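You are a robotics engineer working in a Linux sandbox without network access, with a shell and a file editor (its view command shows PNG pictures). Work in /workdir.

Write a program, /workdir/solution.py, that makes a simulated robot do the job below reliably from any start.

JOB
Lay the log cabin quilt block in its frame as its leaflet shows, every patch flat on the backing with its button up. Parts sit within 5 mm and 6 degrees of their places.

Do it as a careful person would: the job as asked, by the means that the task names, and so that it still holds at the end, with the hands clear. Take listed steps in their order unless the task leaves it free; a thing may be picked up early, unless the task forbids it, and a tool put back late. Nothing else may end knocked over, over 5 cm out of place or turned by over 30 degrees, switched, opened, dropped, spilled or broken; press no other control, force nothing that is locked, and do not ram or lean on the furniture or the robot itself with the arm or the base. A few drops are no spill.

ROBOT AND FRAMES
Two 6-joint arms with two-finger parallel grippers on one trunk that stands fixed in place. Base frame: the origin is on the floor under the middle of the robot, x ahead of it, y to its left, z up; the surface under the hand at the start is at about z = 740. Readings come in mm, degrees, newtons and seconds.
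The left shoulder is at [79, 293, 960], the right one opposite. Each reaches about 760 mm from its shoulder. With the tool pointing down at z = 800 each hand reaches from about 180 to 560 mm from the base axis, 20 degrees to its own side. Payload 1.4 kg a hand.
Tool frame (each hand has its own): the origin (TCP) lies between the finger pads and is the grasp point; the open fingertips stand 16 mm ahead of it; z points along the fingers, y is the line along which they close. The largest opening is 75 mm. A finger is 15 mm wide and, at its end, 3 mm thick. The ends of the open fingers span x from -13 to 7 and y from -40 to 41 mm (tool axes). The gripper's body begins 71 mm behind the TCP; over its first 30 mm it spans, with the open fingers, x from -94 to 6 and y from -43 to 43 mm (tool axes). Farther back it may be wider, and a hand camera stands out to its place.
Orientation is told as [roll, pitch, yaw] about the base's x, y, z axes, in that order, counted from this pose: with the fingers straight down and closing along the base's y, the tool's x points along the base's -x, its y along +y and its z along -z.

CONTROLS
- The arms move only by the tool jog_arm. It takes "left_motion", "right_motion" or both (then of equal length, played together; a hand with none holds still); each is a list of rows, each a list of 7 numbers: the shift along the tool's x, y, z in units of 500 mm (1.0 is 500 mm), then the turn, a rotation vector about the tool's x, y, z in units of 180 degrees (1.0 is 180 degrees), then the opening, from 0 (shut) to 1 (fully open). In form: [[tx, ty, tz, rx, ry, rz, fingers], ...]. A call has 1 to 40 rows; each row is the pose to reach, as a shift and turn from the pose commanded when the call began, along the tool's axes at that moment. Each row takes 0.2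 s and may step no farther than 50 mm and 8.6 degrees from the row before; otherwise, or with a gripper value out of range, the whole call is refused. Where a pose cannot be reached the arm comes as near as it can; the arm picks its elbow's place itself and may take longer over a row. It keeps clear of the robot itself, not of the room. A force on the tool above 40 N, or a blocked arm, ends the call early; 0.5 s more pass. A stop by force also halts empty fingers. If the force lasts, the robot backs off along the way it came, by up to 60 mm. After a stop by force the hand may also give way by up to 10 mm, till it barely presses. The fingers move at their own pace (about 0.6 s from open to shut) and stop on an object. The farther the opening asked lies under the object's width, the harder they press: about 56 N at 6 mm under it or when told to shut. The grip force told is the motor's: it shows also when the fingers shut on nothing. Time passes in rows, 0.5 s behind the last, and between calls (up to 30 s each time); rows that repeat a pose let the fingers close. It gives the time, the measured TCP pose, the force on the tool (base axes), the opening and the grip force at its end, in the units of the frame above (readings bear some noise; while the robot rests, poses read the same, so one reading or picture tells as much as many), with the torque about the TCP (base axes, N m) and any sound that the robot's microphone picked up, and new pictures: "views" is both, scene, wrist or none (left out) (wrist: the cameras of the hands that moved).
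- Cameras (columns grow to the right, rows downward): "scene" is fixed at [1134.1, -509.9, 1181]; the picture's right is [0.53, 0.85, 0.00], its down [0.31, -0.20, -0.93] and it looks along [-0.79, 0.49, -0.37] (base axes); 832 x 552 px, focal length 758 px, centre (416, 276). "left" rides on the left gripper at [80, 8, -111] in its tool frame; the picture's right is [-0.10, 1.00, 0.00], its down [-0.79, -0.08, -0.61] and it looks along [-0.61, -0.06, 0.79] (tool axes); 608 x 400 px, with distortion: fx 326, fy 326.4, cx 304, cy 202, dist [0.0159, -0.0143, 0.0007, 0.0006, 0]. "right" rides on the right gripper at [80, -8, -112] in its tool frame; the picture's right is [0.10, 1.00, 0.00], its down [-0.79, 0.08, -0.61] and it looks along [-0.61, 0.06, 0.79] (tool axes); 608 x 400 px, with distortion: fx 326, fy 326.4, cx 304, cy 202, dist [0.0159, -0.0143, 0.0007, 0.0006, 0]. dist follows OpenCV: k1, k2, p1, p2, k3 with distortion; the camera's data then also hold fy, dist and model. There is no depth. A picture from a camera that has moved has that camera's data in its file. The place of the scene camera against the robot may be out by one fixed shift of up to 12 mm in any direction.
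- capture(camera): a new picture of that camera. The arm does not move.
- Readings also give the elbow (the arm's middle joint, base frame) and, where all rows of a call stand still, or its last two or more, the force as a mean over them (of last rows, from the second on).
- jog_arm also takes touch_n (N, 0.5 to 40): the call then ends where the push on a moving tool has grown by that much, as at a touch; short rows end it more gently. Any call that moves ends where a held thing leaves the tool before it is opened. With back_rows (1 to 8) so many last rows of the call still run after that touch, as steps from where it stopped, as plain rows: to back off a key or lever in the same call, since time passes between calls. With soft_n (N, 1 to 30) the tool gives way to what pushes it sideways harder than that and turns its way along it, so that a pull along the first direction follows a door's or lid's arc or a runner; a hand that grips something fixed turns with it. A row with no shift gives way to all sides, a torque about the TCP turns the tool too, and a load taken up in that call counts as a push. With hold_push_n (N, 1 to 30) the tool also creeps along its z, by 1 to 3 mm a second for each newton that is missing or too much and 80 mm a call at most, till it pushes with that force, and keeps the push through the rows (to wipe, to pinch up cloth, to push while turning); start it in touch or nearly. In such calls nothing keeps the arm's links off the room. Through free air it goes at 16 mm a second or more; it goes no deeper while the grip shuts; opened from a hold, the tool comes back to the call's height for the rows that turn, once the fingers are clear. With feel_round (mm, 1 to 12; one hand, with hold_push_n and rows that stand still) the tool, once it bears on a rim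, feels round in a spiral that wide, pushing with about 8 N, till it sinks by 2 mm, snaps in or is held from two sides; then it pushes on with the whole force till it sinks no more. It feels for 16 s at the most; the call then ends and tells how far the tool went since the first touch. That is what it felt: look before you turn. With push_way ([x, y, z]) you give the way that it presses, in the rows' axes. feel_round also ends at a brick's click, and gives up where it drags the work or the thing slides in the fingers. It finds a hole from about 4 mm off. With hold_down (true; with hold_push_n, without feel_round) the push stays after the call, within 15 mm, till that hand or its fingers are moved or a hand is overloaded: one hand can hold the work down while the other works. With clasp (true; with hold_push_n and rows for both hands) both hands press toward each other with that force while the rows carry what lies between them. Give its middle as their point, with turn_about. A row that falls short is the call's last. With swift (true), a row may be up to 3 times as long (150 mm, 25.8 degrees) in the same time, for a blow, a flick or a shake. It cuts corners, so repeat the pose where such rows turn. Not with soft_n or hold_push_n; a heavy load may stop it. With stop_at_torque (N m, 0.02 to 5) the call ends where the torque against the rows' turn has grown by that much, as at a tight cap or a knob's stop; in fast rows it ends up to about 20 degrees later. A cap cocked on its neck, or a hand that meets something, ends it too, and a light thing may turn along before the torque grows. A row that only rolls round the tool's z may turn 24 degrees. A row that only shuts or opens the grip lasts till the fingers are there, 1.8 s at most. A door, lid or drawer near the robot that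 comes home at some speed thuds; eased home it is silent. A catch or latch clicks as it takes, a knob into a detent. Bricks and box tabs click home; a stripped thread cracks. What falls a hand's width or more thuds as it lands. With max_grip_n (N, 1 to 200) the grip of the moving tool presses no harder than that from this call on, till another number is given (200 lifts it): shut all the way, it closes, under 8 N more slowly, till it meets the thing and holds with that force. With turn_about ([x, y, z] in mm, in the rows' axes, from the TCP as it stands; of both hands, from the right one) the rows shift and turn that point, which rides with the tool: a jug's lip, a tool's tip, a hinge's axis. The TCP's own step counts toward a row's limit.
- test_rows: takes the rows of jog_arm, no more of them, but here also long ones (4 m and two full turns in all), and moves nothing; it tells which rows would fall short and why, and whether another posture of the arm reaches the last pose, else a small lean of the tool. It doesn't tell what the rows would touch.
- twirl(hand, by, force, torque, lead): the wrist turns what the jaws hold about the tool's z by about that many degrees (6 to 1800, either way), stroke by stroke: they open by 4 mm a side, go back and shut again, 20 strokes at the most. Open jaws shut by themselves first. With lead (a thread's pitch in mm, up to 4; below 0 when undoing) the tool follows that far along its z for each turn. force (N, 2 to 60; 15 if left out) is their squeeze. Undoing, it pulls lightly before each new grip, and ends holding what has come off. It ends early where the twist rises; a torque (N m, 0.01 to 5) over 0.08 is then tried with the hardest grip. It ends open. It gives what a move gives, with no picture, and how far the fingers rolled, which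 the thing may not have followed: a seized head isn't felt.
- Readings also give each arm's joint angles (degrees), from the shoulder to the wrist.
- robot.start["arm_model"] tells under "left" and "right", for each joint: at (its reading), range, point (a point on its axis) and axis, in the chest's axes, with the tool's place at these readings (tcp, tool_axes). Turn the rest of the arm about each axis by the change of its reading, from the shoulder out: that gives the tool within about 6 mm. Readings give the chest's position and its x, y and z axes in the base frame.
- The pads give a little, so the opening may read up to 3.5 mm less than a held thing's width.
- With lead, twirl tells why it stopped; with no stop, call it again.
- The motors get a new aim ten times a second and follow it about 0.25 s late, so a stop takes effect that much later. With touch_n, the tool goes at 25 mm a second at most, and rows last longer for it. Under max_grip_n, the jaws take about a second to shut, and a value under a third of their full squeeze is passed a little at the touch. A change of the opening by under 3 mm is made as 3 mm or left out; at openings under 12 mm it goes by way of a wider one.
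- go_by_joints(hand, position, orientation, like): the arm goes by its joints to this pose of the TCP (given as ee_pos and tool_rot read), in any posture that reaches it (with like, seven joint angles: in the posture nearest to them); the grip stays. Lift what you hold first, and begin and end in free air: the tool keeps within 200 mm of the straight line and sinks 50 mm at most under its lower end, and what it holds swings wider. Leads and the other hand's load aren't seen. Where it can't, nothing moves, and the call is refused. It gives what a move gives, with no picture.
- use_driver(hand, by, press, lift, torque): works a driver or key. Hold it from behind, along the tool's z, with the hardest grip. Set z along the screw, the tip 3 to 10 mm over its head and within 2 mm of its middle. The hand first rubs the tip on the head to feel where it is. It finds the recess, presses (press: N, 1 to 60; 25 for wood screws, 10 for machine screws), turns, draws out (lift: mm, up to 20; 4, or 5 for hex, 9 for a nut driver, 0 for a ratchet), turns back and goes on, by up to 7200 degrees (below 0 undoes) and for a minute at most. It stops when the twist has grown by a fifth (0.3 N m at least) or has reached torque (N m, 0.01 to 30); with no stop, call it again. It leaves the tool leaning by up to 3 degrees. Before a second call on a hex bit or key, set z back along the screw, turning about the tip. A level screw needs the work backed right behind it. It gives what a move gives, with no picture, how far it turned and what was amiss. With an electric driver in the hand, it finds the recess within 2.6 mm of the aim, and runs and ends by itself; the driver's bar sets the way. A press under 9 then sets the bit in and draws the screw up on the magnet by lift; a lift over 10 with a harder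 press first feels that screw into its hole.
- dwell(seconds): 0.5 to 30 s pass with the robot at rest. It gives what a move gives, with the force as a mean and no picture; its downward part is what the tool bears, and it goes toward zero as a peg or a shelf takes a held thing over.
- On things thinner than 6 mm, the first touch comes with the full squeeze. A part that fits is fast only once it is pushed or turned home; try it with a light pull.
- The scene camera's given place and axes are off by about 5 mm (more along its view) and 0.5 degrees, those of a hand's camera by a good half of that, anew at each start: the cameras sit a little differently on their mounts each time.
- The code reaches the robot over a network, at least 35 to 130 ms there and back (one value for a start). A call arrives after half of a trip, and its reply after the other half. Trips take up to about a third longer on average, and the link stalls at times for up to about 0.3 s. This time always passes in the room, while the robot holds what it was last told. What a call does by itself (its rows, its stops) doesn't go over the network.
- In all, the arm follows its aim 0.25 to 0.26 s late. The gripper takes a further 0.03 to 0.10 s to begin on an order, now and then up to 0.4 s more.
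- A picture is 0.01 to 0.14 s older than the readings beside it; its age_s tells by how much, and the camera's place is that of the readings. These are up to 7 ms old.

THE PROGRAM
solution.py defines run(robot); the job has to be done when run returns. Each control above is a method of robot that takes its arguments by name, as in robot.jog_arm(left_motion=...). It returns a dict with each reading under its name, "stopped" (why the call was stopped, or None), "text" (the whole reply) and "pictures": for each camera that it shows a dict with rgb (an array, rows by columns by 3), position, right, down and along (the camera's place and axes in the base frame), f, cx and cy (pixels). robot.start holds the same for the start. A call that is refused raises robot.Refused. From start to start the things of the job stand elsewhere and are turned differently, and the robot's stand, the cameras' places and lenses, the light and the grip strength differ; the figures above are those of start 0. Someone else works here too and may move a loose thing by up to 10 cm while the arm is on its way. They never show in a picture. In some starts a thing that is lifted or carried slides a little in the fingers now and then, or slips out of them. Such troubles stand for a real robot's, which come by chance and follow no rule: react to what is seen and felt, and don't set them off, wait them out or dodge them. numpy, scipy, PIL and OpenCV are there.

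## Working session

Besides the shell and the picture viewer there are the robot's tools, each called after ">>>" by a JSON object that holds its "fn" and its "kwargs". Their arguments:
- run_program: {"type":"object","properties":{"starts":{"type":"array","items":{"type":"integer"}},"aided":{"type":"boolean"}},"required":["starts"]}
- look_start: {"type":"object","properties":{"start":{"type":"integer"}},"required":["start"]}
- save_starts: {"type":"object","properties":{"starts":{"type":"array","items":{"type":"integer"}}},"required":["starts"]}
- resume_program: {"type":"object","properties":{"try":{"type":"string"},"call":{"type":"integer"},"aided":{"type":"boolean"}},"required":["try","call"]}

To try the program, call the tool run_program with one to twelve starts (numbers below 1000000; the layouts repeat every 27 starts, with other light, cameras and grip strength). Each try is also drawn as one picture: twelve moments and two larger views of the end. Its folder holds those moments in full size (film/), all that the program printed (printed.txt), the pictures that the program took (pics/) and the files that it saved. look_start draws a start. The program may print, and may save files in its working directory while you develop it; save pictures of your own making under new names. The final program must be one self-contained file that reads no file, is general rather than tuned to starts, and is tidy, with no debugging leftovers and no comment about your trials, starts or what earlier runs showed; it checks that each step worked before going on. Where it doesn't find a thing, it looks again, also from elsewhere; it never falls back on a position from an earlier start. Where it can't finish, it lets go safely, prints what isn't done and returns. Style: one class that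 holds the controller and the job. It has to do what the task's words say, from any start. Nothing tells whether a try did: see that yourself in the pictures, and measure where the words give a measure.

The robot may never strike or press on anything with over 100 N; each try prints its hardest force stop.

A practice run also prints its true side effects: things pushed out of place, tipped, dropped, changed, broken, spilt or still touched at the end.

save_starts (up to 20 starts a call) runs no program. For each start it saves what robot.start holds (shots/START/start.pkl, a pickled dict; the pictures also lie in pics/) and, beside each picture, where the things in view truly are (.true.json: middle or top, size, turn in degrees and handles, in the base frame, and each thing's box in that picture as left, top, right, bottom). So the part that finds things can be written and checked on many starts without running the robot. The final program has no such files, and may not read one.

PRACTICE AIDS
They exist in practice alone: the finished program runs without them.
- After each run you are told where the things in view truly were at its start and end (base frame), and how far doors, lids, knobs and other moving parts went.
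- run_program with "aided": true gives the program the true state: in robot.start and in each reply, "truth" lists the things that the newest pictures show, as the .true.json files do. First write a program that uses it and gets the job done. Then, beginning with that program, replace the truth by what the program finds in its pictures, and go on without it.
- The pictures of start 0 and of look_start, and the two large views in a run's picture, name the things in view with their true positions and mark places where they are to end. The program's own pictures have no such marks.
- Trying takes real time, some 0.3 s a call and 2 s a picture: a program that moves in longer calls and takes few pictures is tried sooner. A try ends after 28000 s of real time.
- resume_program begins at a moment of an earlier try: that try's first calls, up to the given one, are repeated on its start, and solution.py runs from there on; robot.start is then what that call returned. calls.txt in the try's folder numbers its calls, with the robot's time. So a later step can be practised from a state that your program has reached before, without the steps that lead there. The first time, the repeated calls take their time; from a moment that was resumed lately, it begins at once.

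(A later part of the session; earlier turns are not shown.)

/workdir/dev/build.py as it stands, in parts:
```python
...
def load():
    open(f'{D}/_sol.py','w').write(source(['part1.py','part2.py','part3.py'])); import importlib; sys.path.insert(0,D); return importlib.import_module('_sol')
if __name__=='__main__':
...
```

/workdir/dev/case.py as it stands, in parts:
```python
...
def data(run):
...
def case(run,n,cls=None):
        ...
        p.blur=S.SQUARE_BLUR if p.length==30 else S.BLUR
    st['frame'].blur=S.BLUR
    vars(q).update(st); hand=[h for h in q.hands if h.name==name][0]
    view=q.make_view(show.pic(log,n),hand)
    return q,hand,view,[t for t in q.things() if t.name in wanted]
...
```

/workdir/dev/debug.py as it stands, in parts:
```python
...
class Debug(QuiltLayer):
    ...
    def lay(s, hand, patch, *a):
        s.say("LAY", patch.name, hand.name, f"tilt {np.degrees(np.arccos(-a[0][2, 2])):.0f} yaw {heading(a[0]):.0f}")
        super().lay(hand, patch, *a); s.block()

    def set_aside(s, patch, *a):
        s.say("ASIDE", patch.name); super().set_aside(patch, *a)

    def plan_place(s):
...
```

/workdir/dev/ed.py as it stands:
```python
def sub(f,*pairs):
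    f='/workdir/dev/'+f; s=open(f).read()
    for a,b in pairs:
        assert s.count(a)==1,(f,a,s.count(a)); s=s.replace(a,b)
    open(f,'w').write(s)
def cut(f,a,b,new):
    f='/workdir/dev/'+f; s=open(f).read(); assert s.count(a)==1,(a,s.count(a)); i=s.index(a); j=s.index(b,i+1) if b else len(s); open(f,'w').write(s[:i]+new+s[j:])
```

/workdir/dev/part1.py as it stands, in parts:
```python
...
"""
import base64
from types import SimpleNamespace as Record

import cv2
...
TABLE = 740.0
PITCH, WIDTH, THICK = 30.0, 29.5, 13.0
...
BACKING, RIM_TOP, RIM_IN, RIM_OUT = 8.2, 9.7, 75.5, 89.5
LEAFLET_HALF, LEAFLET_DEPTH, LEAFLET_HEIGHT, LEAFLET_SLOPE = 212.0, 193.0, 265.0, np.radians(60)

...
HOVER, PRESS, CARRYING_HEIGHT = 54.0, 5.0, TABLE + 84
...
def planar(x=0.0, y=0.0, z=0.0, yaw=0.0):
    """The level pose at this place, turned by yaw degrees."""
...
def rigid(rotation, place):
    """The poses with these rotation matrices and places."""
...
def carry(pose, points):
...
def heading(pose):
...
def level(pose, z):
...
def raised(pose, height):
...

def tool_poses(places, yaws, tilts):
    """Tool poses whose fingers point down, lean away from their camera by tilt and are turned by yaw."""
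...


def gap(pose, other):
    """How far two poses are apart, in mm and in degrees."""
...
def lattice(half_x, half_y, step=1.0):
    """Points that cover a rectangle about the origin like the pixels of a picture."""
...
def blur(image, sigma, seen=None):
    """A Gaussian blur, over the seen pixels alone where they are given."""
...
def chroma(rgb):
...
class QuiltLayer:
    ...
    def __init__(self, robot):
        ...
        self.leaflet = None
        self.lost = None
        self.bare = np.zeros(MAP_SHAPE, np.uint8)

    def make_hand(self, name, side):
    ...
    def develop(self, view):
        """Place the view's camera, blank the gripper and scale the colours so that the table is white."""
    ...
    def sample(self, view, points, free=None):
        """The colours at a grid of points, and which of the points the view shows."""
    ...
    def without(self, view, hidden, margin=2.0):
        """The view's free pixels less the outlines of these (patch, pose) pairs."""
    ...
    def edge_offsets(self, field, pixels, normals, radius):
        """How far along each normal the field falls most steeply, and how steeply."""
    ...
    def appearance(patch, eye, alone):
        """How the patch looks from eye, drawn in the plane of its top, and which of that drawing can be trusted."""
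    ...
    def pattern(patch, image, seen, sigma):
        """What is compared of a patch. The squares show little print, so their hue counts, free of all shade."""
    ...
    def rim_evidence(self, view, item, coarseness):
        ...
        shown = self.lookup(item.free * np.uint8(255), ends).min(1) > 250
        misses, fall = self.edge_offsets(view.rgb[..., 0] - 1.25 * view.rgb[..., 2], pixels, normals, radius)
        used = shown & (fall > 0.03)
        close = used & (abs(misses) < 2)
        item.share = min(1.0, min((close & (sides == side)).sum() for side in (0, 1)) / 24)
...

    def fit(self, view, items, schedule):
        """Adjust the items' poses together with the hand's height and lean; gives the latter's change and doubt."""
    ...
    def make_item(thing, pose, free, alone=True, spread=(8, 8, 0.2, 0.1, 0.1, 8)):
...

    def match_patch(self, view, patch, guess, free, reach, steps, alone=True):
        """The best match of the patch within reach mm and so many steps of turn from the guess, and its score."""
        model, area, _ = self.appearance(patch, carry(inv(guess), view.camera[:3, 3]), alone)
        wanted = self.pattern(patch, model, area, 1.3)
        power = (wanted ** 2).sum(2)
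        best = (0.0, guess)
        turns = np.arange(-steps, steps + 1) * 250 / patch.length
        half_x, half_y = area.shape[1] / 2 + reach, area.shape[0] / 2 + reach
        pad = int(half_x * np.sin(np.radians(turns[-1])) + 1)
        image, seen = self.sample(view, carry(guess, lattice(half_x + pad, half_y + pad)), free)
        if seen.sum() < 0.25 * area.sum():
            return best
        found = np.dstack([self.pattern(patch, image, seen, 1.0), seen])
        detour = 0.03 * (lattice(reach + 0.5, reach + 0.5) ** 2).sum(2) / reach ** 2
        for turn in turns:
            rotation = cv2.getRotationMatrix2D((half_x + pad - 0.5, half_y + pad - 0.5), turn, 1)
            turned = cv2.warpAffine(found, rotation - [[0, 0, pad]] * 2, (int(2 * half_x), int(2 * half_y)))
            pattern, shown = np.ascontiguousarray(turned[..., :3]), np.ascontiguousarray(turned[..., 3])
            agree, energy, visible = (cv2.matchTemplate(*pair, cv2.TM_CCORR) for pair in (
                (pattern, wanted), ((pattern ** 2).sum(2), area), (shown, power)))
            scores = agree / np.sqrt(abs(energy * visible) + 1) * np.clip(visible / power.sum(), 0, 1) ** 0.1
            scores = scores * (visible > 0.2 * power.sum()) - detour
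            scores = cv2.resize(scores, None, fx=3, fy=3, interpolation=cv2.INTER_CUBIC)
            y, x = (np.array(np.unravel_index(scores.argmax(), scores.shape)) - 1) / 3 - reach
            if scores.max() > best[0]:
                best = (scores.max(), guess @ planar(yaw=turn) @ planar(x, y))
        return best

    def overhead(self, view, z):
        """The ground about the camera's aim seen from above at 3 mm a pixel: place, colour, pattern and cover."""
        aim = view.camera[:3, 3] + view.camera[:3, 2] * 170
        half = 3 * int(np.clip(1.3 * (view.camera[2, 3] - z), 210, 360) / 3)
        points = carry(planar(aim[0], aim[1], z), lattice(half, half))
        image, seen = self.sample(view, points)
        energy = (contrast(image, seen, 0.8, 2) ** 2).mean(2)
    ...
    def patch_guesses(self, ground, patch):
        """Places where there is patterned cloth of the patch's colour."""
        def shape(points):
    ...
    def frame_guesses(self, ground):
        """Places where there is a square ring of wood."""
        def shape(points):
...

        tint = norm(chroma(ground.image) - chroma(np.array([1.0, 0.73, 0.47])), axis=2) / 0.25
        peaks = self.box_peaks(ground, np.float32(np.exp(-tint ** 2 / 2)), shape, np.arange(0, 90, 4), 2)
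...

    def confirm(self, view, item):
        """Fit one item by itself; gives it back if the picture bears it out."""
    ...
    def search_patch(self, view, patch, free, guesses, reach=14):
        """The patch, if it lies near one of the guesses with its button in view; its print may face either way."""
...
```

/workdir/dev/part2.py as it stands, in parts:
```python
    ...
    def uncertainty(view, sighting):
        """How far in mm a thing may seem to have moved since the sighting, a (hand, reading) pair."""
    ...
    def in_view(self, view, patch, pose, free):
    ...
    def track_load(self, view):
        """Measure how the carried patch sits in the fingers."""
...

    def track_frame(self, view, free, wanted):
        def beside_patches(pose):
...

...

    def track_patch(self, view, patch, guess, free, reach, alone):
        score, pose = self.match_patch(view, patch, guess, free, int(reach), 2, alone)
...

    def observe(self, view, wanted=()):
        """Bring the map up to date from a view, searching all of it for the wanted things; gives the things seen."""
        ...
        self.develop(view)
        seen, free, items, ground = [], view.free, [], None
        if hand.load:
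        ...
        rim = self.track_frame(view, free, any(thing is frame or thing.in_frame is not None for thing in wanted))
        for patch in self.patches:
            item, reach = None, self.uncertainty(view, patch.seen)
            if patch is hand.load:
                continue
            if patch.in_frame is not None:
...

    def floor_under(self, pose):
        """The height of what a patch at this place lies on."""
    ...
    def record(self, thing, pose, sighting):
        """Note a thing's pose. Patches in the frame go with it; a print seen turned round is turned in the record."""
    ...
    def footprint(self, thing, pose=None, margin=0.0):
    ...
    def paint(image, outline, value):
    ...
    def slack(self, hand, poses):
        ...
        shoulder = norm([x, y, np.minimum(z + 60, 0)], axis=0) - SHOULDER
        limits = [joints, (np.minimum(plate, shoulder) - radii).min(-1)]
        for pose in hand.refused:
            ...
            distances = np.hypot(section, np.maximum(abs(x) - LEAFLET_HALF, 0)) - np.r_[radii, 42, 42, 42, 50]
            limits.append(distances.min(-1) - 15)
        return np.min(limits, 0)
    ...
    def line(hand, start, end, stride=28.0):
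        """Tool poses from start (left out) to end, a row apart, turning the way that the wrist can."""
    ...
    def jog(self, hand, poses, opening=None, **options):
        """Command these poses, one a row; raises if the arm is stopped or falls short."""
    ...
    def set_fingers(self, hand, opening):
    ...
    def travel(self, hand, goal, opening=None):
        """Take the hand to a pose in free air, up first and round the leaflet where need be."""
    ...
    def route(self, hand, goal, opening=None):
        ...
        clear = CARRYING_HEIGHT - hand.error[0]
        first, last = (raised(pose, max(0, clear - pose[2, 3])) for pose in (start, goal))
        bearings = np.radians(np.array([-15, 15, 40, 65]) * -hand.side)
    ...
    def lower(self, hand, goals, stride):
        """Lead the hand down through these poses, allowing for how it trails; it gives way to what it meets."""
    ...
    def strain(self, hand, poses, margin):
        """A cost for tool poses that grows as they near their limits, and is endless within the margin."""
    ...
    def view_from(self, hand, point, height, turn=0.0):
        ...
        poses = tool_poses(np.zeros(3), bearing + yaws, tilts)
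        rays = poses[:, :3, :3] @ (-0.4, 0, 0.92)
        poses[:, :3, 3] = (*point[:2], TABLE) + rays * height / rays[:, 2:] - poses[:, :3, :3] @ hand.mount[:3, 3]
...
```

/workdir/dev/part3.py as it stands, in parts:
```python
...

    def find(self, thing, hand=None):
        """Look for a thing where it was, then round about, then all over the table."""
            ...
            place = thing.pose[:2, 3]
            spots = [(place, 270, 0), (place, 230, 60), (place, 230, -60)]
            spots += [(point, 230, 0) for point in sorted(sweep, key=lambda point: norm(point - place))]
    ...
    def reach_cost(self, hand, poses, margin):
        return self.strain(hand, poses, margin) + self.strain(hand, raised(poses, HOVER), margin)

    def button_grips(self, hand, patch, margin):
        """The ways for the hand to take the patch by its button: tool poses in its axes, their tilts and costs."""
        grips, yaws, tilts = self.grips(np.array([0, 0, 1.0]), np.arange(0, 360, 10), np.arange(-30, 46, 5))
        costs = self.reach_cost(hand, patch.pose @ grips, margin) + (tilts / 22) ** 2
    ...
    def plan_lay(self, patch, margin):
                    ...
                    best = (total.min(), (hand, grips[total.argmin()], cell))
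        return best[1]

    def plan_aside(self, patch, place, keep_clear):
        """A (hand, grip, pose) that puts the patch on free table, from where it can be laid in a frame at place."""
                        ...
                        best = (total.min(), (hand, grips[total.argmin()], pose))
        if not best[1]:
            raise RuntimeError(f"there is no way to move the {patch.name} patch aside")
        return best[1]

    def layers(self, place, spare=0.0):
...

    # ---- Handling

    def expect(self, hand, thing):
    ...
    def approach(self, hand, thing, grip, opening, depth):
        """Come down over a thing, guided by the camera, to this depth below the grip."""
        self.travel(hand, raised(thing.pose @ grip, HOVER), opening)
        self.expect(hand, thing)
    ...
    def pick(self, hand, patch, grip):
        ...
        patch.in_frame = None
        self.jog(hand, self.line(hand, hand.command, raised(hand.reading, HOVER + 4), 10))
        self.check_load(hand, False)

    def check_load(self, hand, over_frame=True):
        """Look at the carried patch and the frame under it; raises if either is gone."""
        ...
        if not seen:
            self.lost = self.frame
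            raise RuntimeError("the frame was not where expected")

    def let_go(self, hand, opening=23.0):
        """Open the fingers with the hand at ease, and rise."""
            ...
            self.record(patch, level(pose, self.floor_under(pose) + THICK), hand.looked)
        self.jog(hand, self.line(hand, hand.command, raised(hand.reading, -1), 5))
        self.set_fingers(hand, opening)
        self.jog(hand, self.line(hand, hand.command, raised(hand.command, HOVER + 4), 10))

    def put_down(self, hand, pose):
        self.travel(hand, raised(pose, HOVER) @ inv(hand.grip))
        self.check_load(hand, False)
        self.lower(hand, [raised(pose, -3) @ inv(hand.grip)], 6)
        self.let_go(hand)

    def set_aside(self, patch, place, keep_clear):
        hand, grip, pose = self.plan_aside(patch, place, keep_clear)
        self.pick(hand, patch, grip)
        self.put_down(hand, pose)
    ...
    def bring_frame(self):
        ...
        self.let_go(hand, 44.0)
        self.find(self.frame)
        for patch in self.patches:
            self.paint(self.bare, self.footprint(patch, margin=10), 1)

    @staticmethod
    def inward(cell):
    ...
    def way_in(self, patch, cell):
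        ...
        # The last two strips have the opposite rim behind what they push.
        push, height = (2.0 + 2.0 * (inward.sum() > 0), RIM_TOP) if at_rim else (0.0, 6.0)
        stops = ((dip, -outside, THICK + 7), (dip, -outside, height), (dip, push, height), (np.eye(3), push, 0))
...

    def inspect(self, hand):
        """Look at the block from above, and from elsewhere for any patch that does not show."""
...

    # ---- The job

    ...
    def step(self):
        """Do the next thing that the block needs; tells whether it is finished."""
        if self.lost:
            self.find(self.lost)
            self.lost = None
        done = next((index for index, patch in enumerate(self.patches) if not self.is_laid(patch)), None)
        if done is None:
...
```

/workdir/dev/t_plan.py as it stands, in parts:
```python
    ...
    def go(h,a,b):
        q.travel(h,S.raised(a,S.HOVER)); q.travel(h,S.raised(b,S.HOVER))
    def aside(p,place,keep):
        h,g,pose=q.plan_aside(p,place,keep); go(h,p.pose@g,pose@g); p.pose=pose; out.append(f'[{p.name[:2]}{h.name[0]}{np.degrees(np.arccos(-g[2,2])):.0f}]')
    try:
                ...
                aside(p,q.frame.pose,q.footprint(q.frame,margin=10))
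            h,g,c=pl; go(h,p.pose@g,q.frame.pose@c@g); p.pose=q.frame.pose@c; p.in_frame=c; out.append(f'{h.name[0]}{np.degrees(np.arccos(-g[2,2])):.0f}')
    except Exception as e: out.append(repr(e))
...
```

View /workdir/dev/t.png

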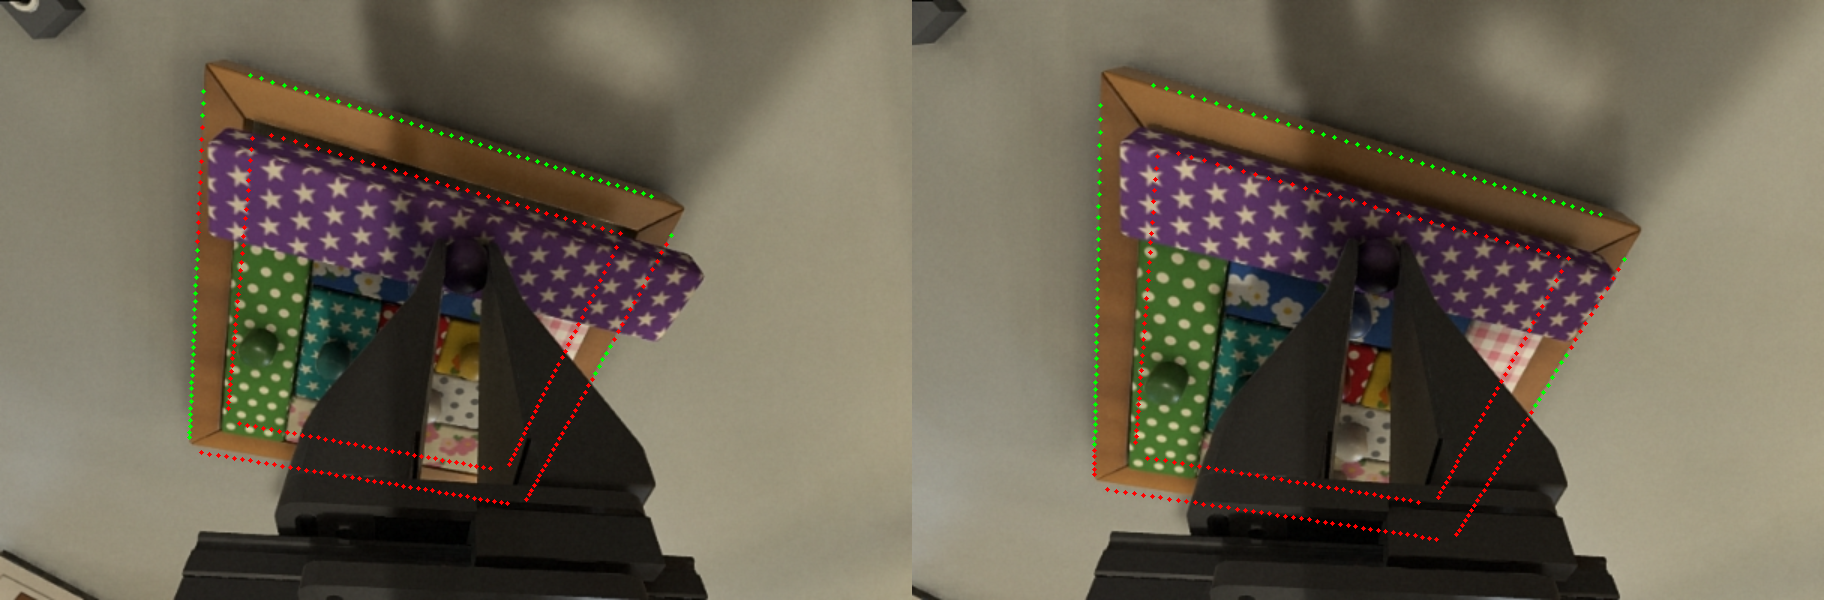

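```bash
cd /workdir && python - <<'E'
import sys; sys.path.insert(0,'dev')
from ed import sub,cut
sub('part1.py',
("""        misses, fall = self.edge_offsets(view.rgb[..., 0] - 1.25 * view.rgb[..., 2], pixels, normals, radius)
""","""        # Hue alone tells the rim's outline from the shade on its walls; the plain colours then place it exactly.
        red, _, blue = np.moveaxis(view.rgb, -1, 0)
        field = np.minimum((red - blue) / (red + blue + 0.05), 0.3) if coarseness > 1.5 else red - 1.25 * blue
        misses, fall = self.edge_offsets(field, pixels, normals, radius)
"""),
("""        used = shown & (fall > 0.03)
""","""        used = shown & (fall > (0.02 if coarseness > 1.5 else 0.03))
"""),
("""LEAFLET_HALF,""","""WOOD, LINEN = np.array([1.0, 0.73, 0.47]) * 0.7, np.array([1.0, 0.95, 0.8])
LEAFLET_HALF,"""),
("chroma(np.array([1.0, 0.73, 0.47]))","chroma(WOOD / WOOD[0])"),
("import base64\n","import base64\nfrom functools import partial\n"),
("""def tool_poses(""",'''def over(poses, height):
    """The tool poses this high above these; near the trunk they also draw away from it."""
    away = np.maximum(225 - poses[..., 0, 3], 0) * max(height - 18, 0) / (HOVER - 18)
    return rigid(poses[..., :3, :3], poses[..., :3, 3] + np.multiply.outer(away, (1, 0, 0)) + (0, 0, height))


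def tool_poses('''),
("        self.lost = None\n","        self.lost = None\n        self.daring = 0.0\n"))
cut('part1.py',"    def match_patch(","        if seen.sum() < 0.25 * area.sum():",'''    def match_patch(self, view, patch, guess, free, reach, steps, alone=True):
        """The score and pose of the patch's best match within reach mm and so many steps of turn from the guess."""
        model, area, _ = self.appearance(patch, carry(inv(guess), view.camera[:3, 3]), alone)
        turns = np.arange(-steps, steps + 1) * 250 / patch.length
        return self.match(view, guess, free, model, area, partial(self.pattern, patch), reach, turns)

    def match_block(self, view, free, reach):
        """The score and pose at which the colours of the frame and of the patches in it match the view best."""
        def colours(image, seen, sigma):
            return chroma(blur(image, 2 * sigma, seen)) * seen[..., None]

        guess, half = raised(self.frame.pose, THICK), 104
        eye, points = carry(inv(guess), view.camera[:3, 3]), lattice(half, half)[..., :2]
        top, inside, outside = (abs(points + (points - eye[:2]) * depth / eye[2]).max(2)
                                for depth in (THICK - RIM_TOP, THICK, THICK + BACKING))
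        model = np.ones((2 * half, 2 * half, 3), np.float32)
        model[np.minimum(top, outside) < RIM_OUT] = WOOD
        model[np.maximum(top, inside) < RIM_IN] = LINEN
        for patch in self.in_frame():
            outline = np.int32(self.footprint(patch, patch.in_frame) + half)
            cv2.fillConvexPoly(model, outline, patch.print.mean((0, 1)).tolist())
        area = np.float32(np.minimum(top, outside) < RIM_OUT + 8)
        score, pose = self.match(view, guess, free, model, area, colours, reach, np.arange(-3, 4) * reach / 15)
        return score, raised(pose, -THICK)

    def match(self, view, guess, free, model, area, describe, reach, turns):
        """Slide and turn a drawing over the view, comparing what describe makes of both; gives score and pose."""
        wanted = describe(model, area, 1.3)
        power = (wanted ** 2).sum(2)
        best = (0.0, guess)
        half_x, half_y = area.shape[1] / 2 + reach, area.shape[0] / 2 + reach
        pad = int(half_x * np.sin(np.radians(turns[-1])) + 1)
        image, seen = self.sample(view, carry(guess, lattice(half_x + pad, half_y + pad)), free)
''')
sub('part1.py',("found = np.dstack([self.pattern(patch, image, seen, 1.0), seen])","found = np.dstack([describe(image, seen, 1.0), seen])"))

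cut('part2.py',"    def track_frame(","    def track_patch(",'''    def in_frame(self):
        return [patch for patch in self.patches if patch.in_frame is not None]

    def track_frame(self, view, free, wanted):
        """The frame's pose in this view, if it shows, and its rim, if enough of that shows to be measured."""
        def measure(pose):
            beside = free & self.without(view, [(patch, pose @ patch.in_frame) for patch in self.in_frame()], 2.5)
            return self.confirm(view, self.make_item(self.frame, pose, beside))

        frame, rough, rim = self.frame, None, None
        if frame.pose is not None and norm((view.camera - frame.pose)[:3, 3]) < 400:
            score, pose = self.match_block(view, free, max(8, int(self.uncertainty(view, frame.seen))))
            rough, rim = (pose, measure(pose)) if score > 0.7 else (None, None)
        if wanted and rough is None:
            guesses = self.frame_guesses(self.overhead(view, TABLE + BACKING))
            if frame.pose is not None:
                turns = [90 * round((heading(frame.pose) - heading(guess)) / 90) for guess in guesses]
                guesses = [guess @ planar(yaw=turn) for guess, turn in zip(guesses, turns)] + [frame.pose]
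            rim = max(filter(None, map(measure, guesses)), key=lambda item: item.score * item.share, default=None)
        return rim.pose if rim else rough, rim

    def frame_from(self, anchors):
        """The frame's pose as the patches that lie in it give it."""
        inside, outside = (np.concatenate([self.footprint(item.thing, pose(item)) for item in anchors]) @ (1, 1j)
                           for pose in (lambda item: item.thing.in_frame, lambda item: item.pose))
        turn = np.angle(np.vdot(inside - inside.mean(), outside - outside.mean()))
        place = outside.mean() - inside.mean() * np.exp(1j * turn)
        return planar(place.real, place.imag, TABLE + BACKING, np.degrees(turn))

''')
cut('part2.py',"        seen, free, items, ground = [], view.free","    def floor_under(",'''        seen, free, items, anchors, ground = [], view.free, [], [], None
        if hand.load:
            seen += [hand.load] * self.track_load(view)
            free = self.without(view, [(hand.load, view.camera @ inv(hand.mount) @ hand.grip)])
        block, rim = self.track_frame(view, free, any(thing is frame or thing.in_frame is not None for thing in wanted))
        for patch in self.patches:
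            item, reach = None, self.uncertainty(view, patch.seen)
            if patch is hand.load:
                continue
            if patch.in_frame is not None:
                if block is not None and self.in_view(view, patch, block @ patch.in_frame, free):
                    item = self.track_patch(view, patch, block @ patch.in_frame, free, 7, False)
                    anchors += [item] if item and patch.length > PITCH else []
            elif patch.pose is not None and self.in_view(view, patch, patch.pose, free):
                item = self.track_patch(view, patch, patch.pose, free, reach, True) if reach < 9 else None
                item = item or self.search_patch(view, patch, free, [patch.pose], max(int(reach), 12))
            if not item and any(thing is patch for thing in wanted):
                ground = ground or self.overhead(view, TABLE + THICK / 2)
                guesses = [raised(guess, self.floor_under(guess) - TABLE) for guess in self.patch_guesses(ground, patch)]
                item = self.search_patch(view, patch, free, guesses)
            items += [item] if item else []
        # Under a carried patch little of the rim shows, and the strips already laid are the better guide.
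        rims = [rim] if rim and not (hand.load and anchors) else []
        if items or rims:
            change, hand.doubt = self.fit(view, items + rims, (1.5, 1, 1))
            hand.error = hand.error + change
            self.develop(view)
        hand.looked = (hand, view.reading)
        if block is not None:
            pose = rim.pose if rims else self.frame_from(anchors) if anchors else block
            self.record(frame, level(pose, TABLE + BACKING), hand.looked)
        for item in items:
            self.record(item.thing, level(item.pose, item.prior[2, 3]), hand.looked)
        return seen + [item.thing for item in items] + [frame] * bool(rims or (hand.load and anchors))

''')
sub('part2.py',
("""            for patch in self.patches:
                if patch.in_frame is not None:
                    patch.pose = pose @ patch.in_frame
""","""            for patch in self.in_frame():
                patch.pose = pose @ patch.in_frame
"""),
("limits = [joints, (np.minimum(plate, shoulder) - radii).min(-1)]","limits = [joints, (np.minimum(plate, shoulder) - radii).min(-1) + self.daring / 2]"),
("limits.append(distances.min(-1) - 15)","limits.append(distances.min(-1) - 15 + self.daring)"),
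("first, last = (raised(pose, max(0, clear - pose[2, 3])) for pose in (start, goal))","first, last = (raised(pose, max(0, clear - pose[2, 3])) for pose in (start, goal))"),
("rays = poses[:, :3, :3] @ (-0.4, 0, 0.92)","rays = poses[:, :3, :3] @ (-0.47, 0, 0.88)"))

sub('part3.py',
("def find(self, thing, hand=None):","def find(self, thing):"),
("spots = [(place, 270, 0),","spots = [(place, 250, 0),"),
("self.strain(hand, raised(poses, HOVER), margin)","sum(self.strain(hand, over(poses, height), margin) for height in (18, HOVER)) / 2"),
("np.arange(0, 360, 10), np.arange(-30, 46, 5))","np.arange(0, 360, 10), np.arange(-35, 51, 5))"),
("self.travel(hand, raised(thing.pose @ grip, HOVER), opening)","self.travel(hand, over(thing.pose @ grip, HOVER), opening)"),
("""        self.jog(hand, self.line(hand, hand.command, raised(hand.reading, HOVER + 4), 10))
        self.check_load(hand, False)
""","""        self.rise(hand)
        self.check_load(hand, False)

    def rise(self, hand):
        low, high = (over(hand.reading, height) for height in (18, HOVER + 4))
        self.jog(hand, [*self.line(hand, hand.command, low, 14), *self.line(hand, low, high, 14)])
"""),
("""        self.jog(hand, self.line(hand, hand.command, raised(hand.reading, -1), 5))
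        self.set_fingers(hand, opening)
        self.jog(hand, self.line(hand, hand.command, raised(hand.command, HOVER + 4), 10))
""","""        if gap(hand.command, hand.reading)[0] > 12 or not patch:
            self.jog(hand, self.line(hand, hand.command, raised(hand.reading, -1), 5))
        self.set_fingers(hand, opening)
        self.rise(hand)
"""),
("self.travel(hand, raised(pose, HOVER) @ inv(hand.grip))","self.travel(hand, over(pose @ inv(hand.grip), HOVER))"),
("self.lower(hand, [raised(pose, -3) @ inv(hand.grip)], 6)","self.lower(hand, [over(pose @ inv(hand.grip), height) for height in (18, -3)], 8)"),
("(2.0 + 2.0 * (inward.sum() > 0), RIM_TOP)","(4.0 if inward.sum() > 0 else 1.5, RIM_TOP)"),
("""        self.let_go(hand)
        self.inspect(hand)
""","""        self.let_go(hand)
"""),
("        self.find(self.frame)\n        for patch in self.patches:\n            self.paint(self.bare, self.footprint(patch, margin=10), 1)\n","        self.lost = self.frame\n"),
("""        if not best[1]:
            raise RuntimeError(f"there is no way to move the {patch.name} patch aside")
        return best[1]
""","""        return best[1]
"""),
("""        hand, grip, pose = self.plan_aside(patch, place, keep_clear)
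""","""        hand, grip, pose = self.dare(f"move the {patch.name} patch aside", self.plan_aside, patch, place, keep_clear)
"""),
("""    # ---- Handling
""",'''    def dare(self, task, planner, *arguments):
        """A planner's answer, with less and less room kept from the leaflet and the trunk till there is one."""
        for self.daring in (0.0, 10.0, 20.0, 28.0):
            plan = planner(*arguments)
            if plan:
                return plan
        raise RuntimeError(f"there is no way to {task}")

    # ---- Handling
'''),
("""        if self.lost:
            self.find(self.lost)
            self.lost = None
""","""        self.daring = 0.0
        if self.lost:
            self.find(self.lost)
            self.lost = None
        if self.in_frame():
            self.inspect()
"""))
cut('part3.py',"    def inspect(","    # ---- The job",'''    def inspect(self):
        """Measure the patches in the frame against its rim, and look from elsewhere for any that does not show."""
        self.find(self.frame)
        for patch in [patch for patch in self.in_frame() if patch.seen is not self.frame.seen]:
            self.find(patch)

''')
sub('debug.py',("        super().lay(hand, patch, *a); s.block()\n","        super().lay(hand, patch, *a)\n\n    def inspect(s):\n        super().inspect(); s.block()\n"))
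sub('case.py',("    st['frame'].blur=S.BLUR\n","    st['frame'].blur=S.BLUR\n    for h in st['hands']: h.refused=[]\n"))
sub('t_plan.py',("h,g,pose=q.plan_aside(p,place,keep); go(h,p.pose@g,pose@g)","h,g,pose=q.dare(p.name,q.plan_aside,p,place,keep); out.append('!%d'%q.daring if q.daring else ''); go(h,p.pose@g,pose@g); q.daring=0"),
("q.travel(h,S.raised(a,S.HOVER)); q.travel(h,S.raised(b,S.HOVER))","q.travel(h,S.over(a,S.HOVER)); q.travel(h,S.over(b,S.HOVER))"),
("np.arccos(-g[2,2])):.0f}]')","np.arccos(min(1,-g[2,2]))):.0f}]')"),
("out.append(f'{h.name[0]}{np.degrees(np.arccos(-g[2,2])):.0f}')","out.append(f'{h.name[0]}{np.degrees(np.arccos(min(1,-g[2,2]))):.0f}')"))
E
(python dev/t_plan.py 2>&1 | cut -c1-200 > dev/plan.txt &) ; cd dev; cat > t_block.py <<'E'
from tru import *
np.set_printoptions(precision=1,suppress=True,linewidth=200)
import time
run=sys.argv[1]; TM=truth_map(run); start,log,states=data(run); lo,hi=map(int,sys.argv[2:4])
for n in sorted(states):
    if not lo<=n<=hi: continue
    q,h,v,w=case(run,n)
    if q.frame.pose is None or not any(t is q.frame for t in w): continue
    sc=[]; om=q.match_block
    def spy(*a):
        r=om(*a); sc.append(round(float(r[0]),2)); return r
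    q.match_block=spy; t=time.time(); seen=q.observe(v,w); T=TM[n]; out=''
    for p in seen:
        if p is q.frame: continue
        pose=v.camera@np.linalg.inv(h.mount)@h.grip if p is h.load else p.pose
        if p is h.load or (not h.load and p.in_frame is not None):
            R=np.linalg.inv(q.frame.pose)@pose; tv,z=rel(T,q,p.name[:2],S.heading(q.frame.pose))
            out+=f' {p.name[:2]}{np.r_[(R-p.cell)[:2,3]-tv[:2],R[2,3]-13-z] if p is h.load else (R-p.cell)[:2,3]-tv[:2]}'
    print(n,h.name[0],sc,'FR' if any(t is q.frame for t in seen) else '--',len(seen),out.replace('[ ','[').replace('  ',' ')[:130],f'{time.time()-t:.1f}s')
E
python t_block.py 016_start23 40 400; cat plan.txt
```

```text
42 r [0.92] FR 2  re[0.9 -0.6 3.1] 0.2s
44 r [0.92] FR 2  re[0.2 -1.3 2.7] 0.1s
46 r [0.93] FR 2  re[-0.2 -1.1 2.2] 0.1s
51 r [0.94] FR 3  re[1.1 -0.4] 0.6s
63 r [0.91] FR 3  ye[-0.6 0.1 3.1] 0.4s
65 r [0.93] FR 3  ye[-0. -0.1 3.2] 0.2s
67 r [0.93] FR 3  ye[-0.2 0.5 2.7] 0.4s
72 r [0.94] FR 3  re[0.6 -0.2] ye[-0.6 -0.6] 0.2s
83 l [0.9] FR 3  wh[1.5 2.5 2.1] 0.2s
85 l [0.93] FR 2  wh[1.2 2.1 2.5] 0.1s
87 l [0.93] FR 2  wh[0.1 0.2 2.4] 0.1s
92 l [0.96] FR 4  re[0.4 -0.4] ye[1.3 2.8] wh[0.9 -0.3] 0.5s
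122 r [0.92] FR 5  te[-0.1 -0.6 0.3] 0.3s
124 r [0.93] FR 5  te[0.9 -0.3 -0. ] 0.3s
126 r [0.93] FR 5  te[0.4 -1.2 0.3] 0.3s
131 r [0.94] FR 5  re[0.7 -0.2] ye[-1.3 -0.9] wh[1.6 0.3] te[0.3 -0.2] 0.8s
142 l [0.89] FR 5  bl[1.  0.4 -0. ] 0.3s
144 l [0.93] FR 5  bl[0. 0.5 0. ] 0.3s
146 l [0.92] FR 4  bl[-0.1 0.3 -0.3] 0.2s
151 l [0.95] FR 6  re[0. 1.8] ye[-0.5 2.1] wh[1.3 0.2] te[-0.1 -0.1] bl[-0.2 -0.3] 0.7s
162 r [0.9] FR 6  pi[-0. -0.4 1.6] 0.5s
164 r [0.89] FR 7  pi[0.7 -0.8 0.6] 0.7s
166 r [0.88] FR 6  pi[1.9 2.2 0.2] 0.6s
171 r [0.91] FR 7  re[0.7 -0.1] ye[1.9 -0.1] wh[0.6 0.3] te[0.8 -0.6] bl[0.3 0. ] pi[0.6 0.1] 0.6s
182 l [0.92] FR 4  cr[0.8 0.4 0.9] 0.3s
184 l [0.93] FR 5  cr[0.8 0.1 0.3] 0.4s
186 l [0.89] FR 5  cr[0.9 1. -0.2] 0.4s
191 l [0.94] FR 7  ye[0.4 -5.9] wh[0.8 1.4] te[0.9 0.5] bl[0.1 1.3] pi[0.2 0.7] cr[0.6 0.8] 1.3s
224 r [0.83] FR 6  gr[-0.2 0.3 0. ] 0.4s
226 r [0.68] -- 1  gr[ 0.9 -16.9  1.6] 0.4s
227 r [0.68] -- 1  gr[ 1. -16.8  1.6] 0.4s
236 r [0.92] FR 9  re[0.7 -0.7] ye[0.5 -0.7] wh[0.9 -0.4] te[0.2 -0.6] bl[0. 0.1] pi[0.3 -0.5] cr[0.4 -0.5] 1.1s
247 r [0.84] FR 7  gr[0.4 0.3 0. ] 0.7s
249 r [0.75] FR 7  gr[-0.1 -1.5 -0.1] 0.5s
251 r [0.83] FR 7  gr[0.9 0. -0. ] 0.4s
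253 r [0.87] FR 7  gr[1.1 -2.8 -0.2] 0.4s
258 r [0.91] FR 9  re[1. 0.] ye[-0.6 -0.2] wh[1.7 0.2] te[1.5 -0.3] bl[0.7 -0.3] pi[0.8 0.4] cr[0.6 0. ] gr[1.6 0.2] 0.6s
286 r [0.9] FR 5  pu[0.3 -0.9 1. ] 0.3s
288 r [0.87] FR 4  pu[-2.2 -1.1 1.3] 0.3s
290 r [0.87] FR 5  pu[-5.9 -0.6 0.5] 0.4s
295 r [0.92] FR 10  re[0.7 -0.4] ye[-0.9 -0.6] wh[1.3 0.6] te[0.9 -1. ] bl[0.1 -0.5] pi[1. -0.] cr[0.7 -0.6] gr[0.4 0.2] pu[0.5 -0.2] 1.0s
367 r [0.86] FR 6  pi[0.3 0. 0.6] 0.6s
369 r [0.88] FR 6  pi[0.1 -0.4 -0.2] 0.6s
371 r [0.89] FR 6  pi[1. 1.9 0.2] 0.6s
376 r [0.91] FR 10  re[0.8 -0.6] ye[-0.2 -0. ] wh[0.9 0.3] te[0.4 -0.2] bl[0.6 -0. ] pi[0.5 0.2] 2.3s
386 r [0.95] FR 5  cr[0.4 0.1 0.2] 0.6s
387 r [0.95] FR 5  cr[0.4 0.2 0.1] 0.5s
395 r [0.94] FR 9  re[1.3 -0.9] ye[-0.2 -0.1] wh[0.8 0. ] te[0.3 -0.4] bl[0.5 -0.1] pi[0.8 0.1] 0.9s
```

```bash
cd /workdir; cat dev/plan.txt; wc -l dev/part*.py
```

```text
0 [ 480. -195.]  [pir0]  [pur10] Fl35 r5  [yel5] r5 r5 r0 r0 r0 r10 r10 r0 844 3s
1 [ 420. -225.]  [pir5]  [pur35]  [crr10] Fl25 r0 r10 r0 r10 r0 r5 r10 r5  [pur35] r0 845 2s
2 [ 510. -210.]  [rer0]  [pir0] Fr30 r0 r5 !10 RuntimeError('there is no free way for the left hand') 443 3s
4 [ 420. -180.]  [grr5]  [crr10]  [rer10]  [pul5] RuntimeError('there is no way to pink') 369 6s
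5 [465.  75.]  [crl0]  [pul25] Fl30 l5 l5 l15 l10 l5 l15 l15 r20 r10 653 3s
6 [345. -60.]  [whr0]  [crr5]  [yer0]  [grl10]  [pur35]  [rer10] Fl40 l5 r0 r0 r5 r0 r5 r0 l5 r5 1080 4s
7 [ 435. -150.]  [whr0]  [pul20]  [crr5]  [rer20] Fr30 r5 r0 r0 r0 r0 r0 r5 r20 r0 813 2s
8 [345. -60.]  [crr0]  [pur20] Fl20 l5 l5 r5 r5 r10 r0 r5 r0 r5 721 2s
9 [435.  45.]  [yel0]  [crl10]  [grl10] Fl30 l5 l10 l5 l5 !10 [bll30] l5  [pir30] l5 l5 l10 l20 795 3s
10 [345.  60.]  [tel5]  [crr0]  [whr5]  [pur20] Fl15 l0 r0 r0 l0 l0 r20 r15 l5 r5 882 4s
11 [ 480. -210.]  [ter0] Fr45 !10 [rel50] r0 r0 r0 r0 r5 r10 r0 r20  [pul5] r5 888 3s
12 [ 450. -225.]  [pir5]  [whr0] Fr20 r0 r5 r0 r5 r5 r0 r5  [grl45] r0  [pul20] r0 867 3s
13 [ 450. -210.]  [yer0]  [pur20]  [rer0]  [whr30] Fr30 r0 r0 r5 r20 r5 r0 r20 r0 r5 771 3s
14 [ 510. -180.]  [yer0]  [ter5]  [grr0]  [rer0]  [pur30] Fr40 r10 r5 r0 r0 r0 r15  [crr20] r0 r5 r5 894 4s
15 [ 420. -225.]  [pul30]  [pil5] Fr15  [rel25] r0  [yel5] r0 !10 [whr20] r0 r0 r5 r5 r5 r5  [pul30] r5 1021 3s
16 [ 450. -225.]  [pir0]  [ter30] Fr25  [rel5] r0 r5 r5 r0 r10 r0 r5 r20 r0 794 3s
17 [ 375. -225.]  [whr0]  [pir5]  [blr35] Fr45 r0 r5 r0  [tel30] r0  [bll0] r5 r10 r10 r20  [pul20] r0 978 3s
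18 [405. -15.]  [crl10]  [blr30]  [yer5] Fl30 r0 r0 r0 l0 r15 r0 r10 l5 l15 874 3s
19 [ 480. -210.]  [crr5]  [pur10] Fl30 r0 r20 r5 r10  [bll5] r0 r5 r0  [grl0] r5 r0 920 3s
20 [ 480. -225.]  [crr5]  [pir5] Fr30 r0  [yel5] r5 r0 r10 r20 r0 r0 r15 r10 725 2s
21 [ 510. -180.]  [whr0]  [pur5] Fr30  [rel30] r0 r20 r0 r5 r0 r15 r0 r20 r5 805 2s
22 [405. -15.]  [crr0]  [grl5]  [whr5]  [pul0] Fl25 r0 r0 r5 r10 r20 l0 r0 r10 l5 1009 3s
23 r0 r5 l20 l20  [bll5] r5 r5 l20 l20  [pul25] r0 693 2s
24 [ 435. -225.]  [crr5]  [blr5]  [pul20]  [pir10]  [rer30] Fr30 r0 r10 r0 r0 r5 r5 r5 r0 r20 864 2s
25 [ 510. -225.]  [blr0]  [rer0]  [whr10] Fr25 r0 r10 r5 r5 r5 r5 r0 r0 r20 720 3s
26 [ 405. -210.]  [blr5]  [pur30]  [pir5] Fr35 r0 r0 r0 r5 r5 r0 r0 r10  [pur30] r0 819 3s
  608 dev/part1.py
  312 dev/part2.py
  426 dev/part3.py
 1346 total
```

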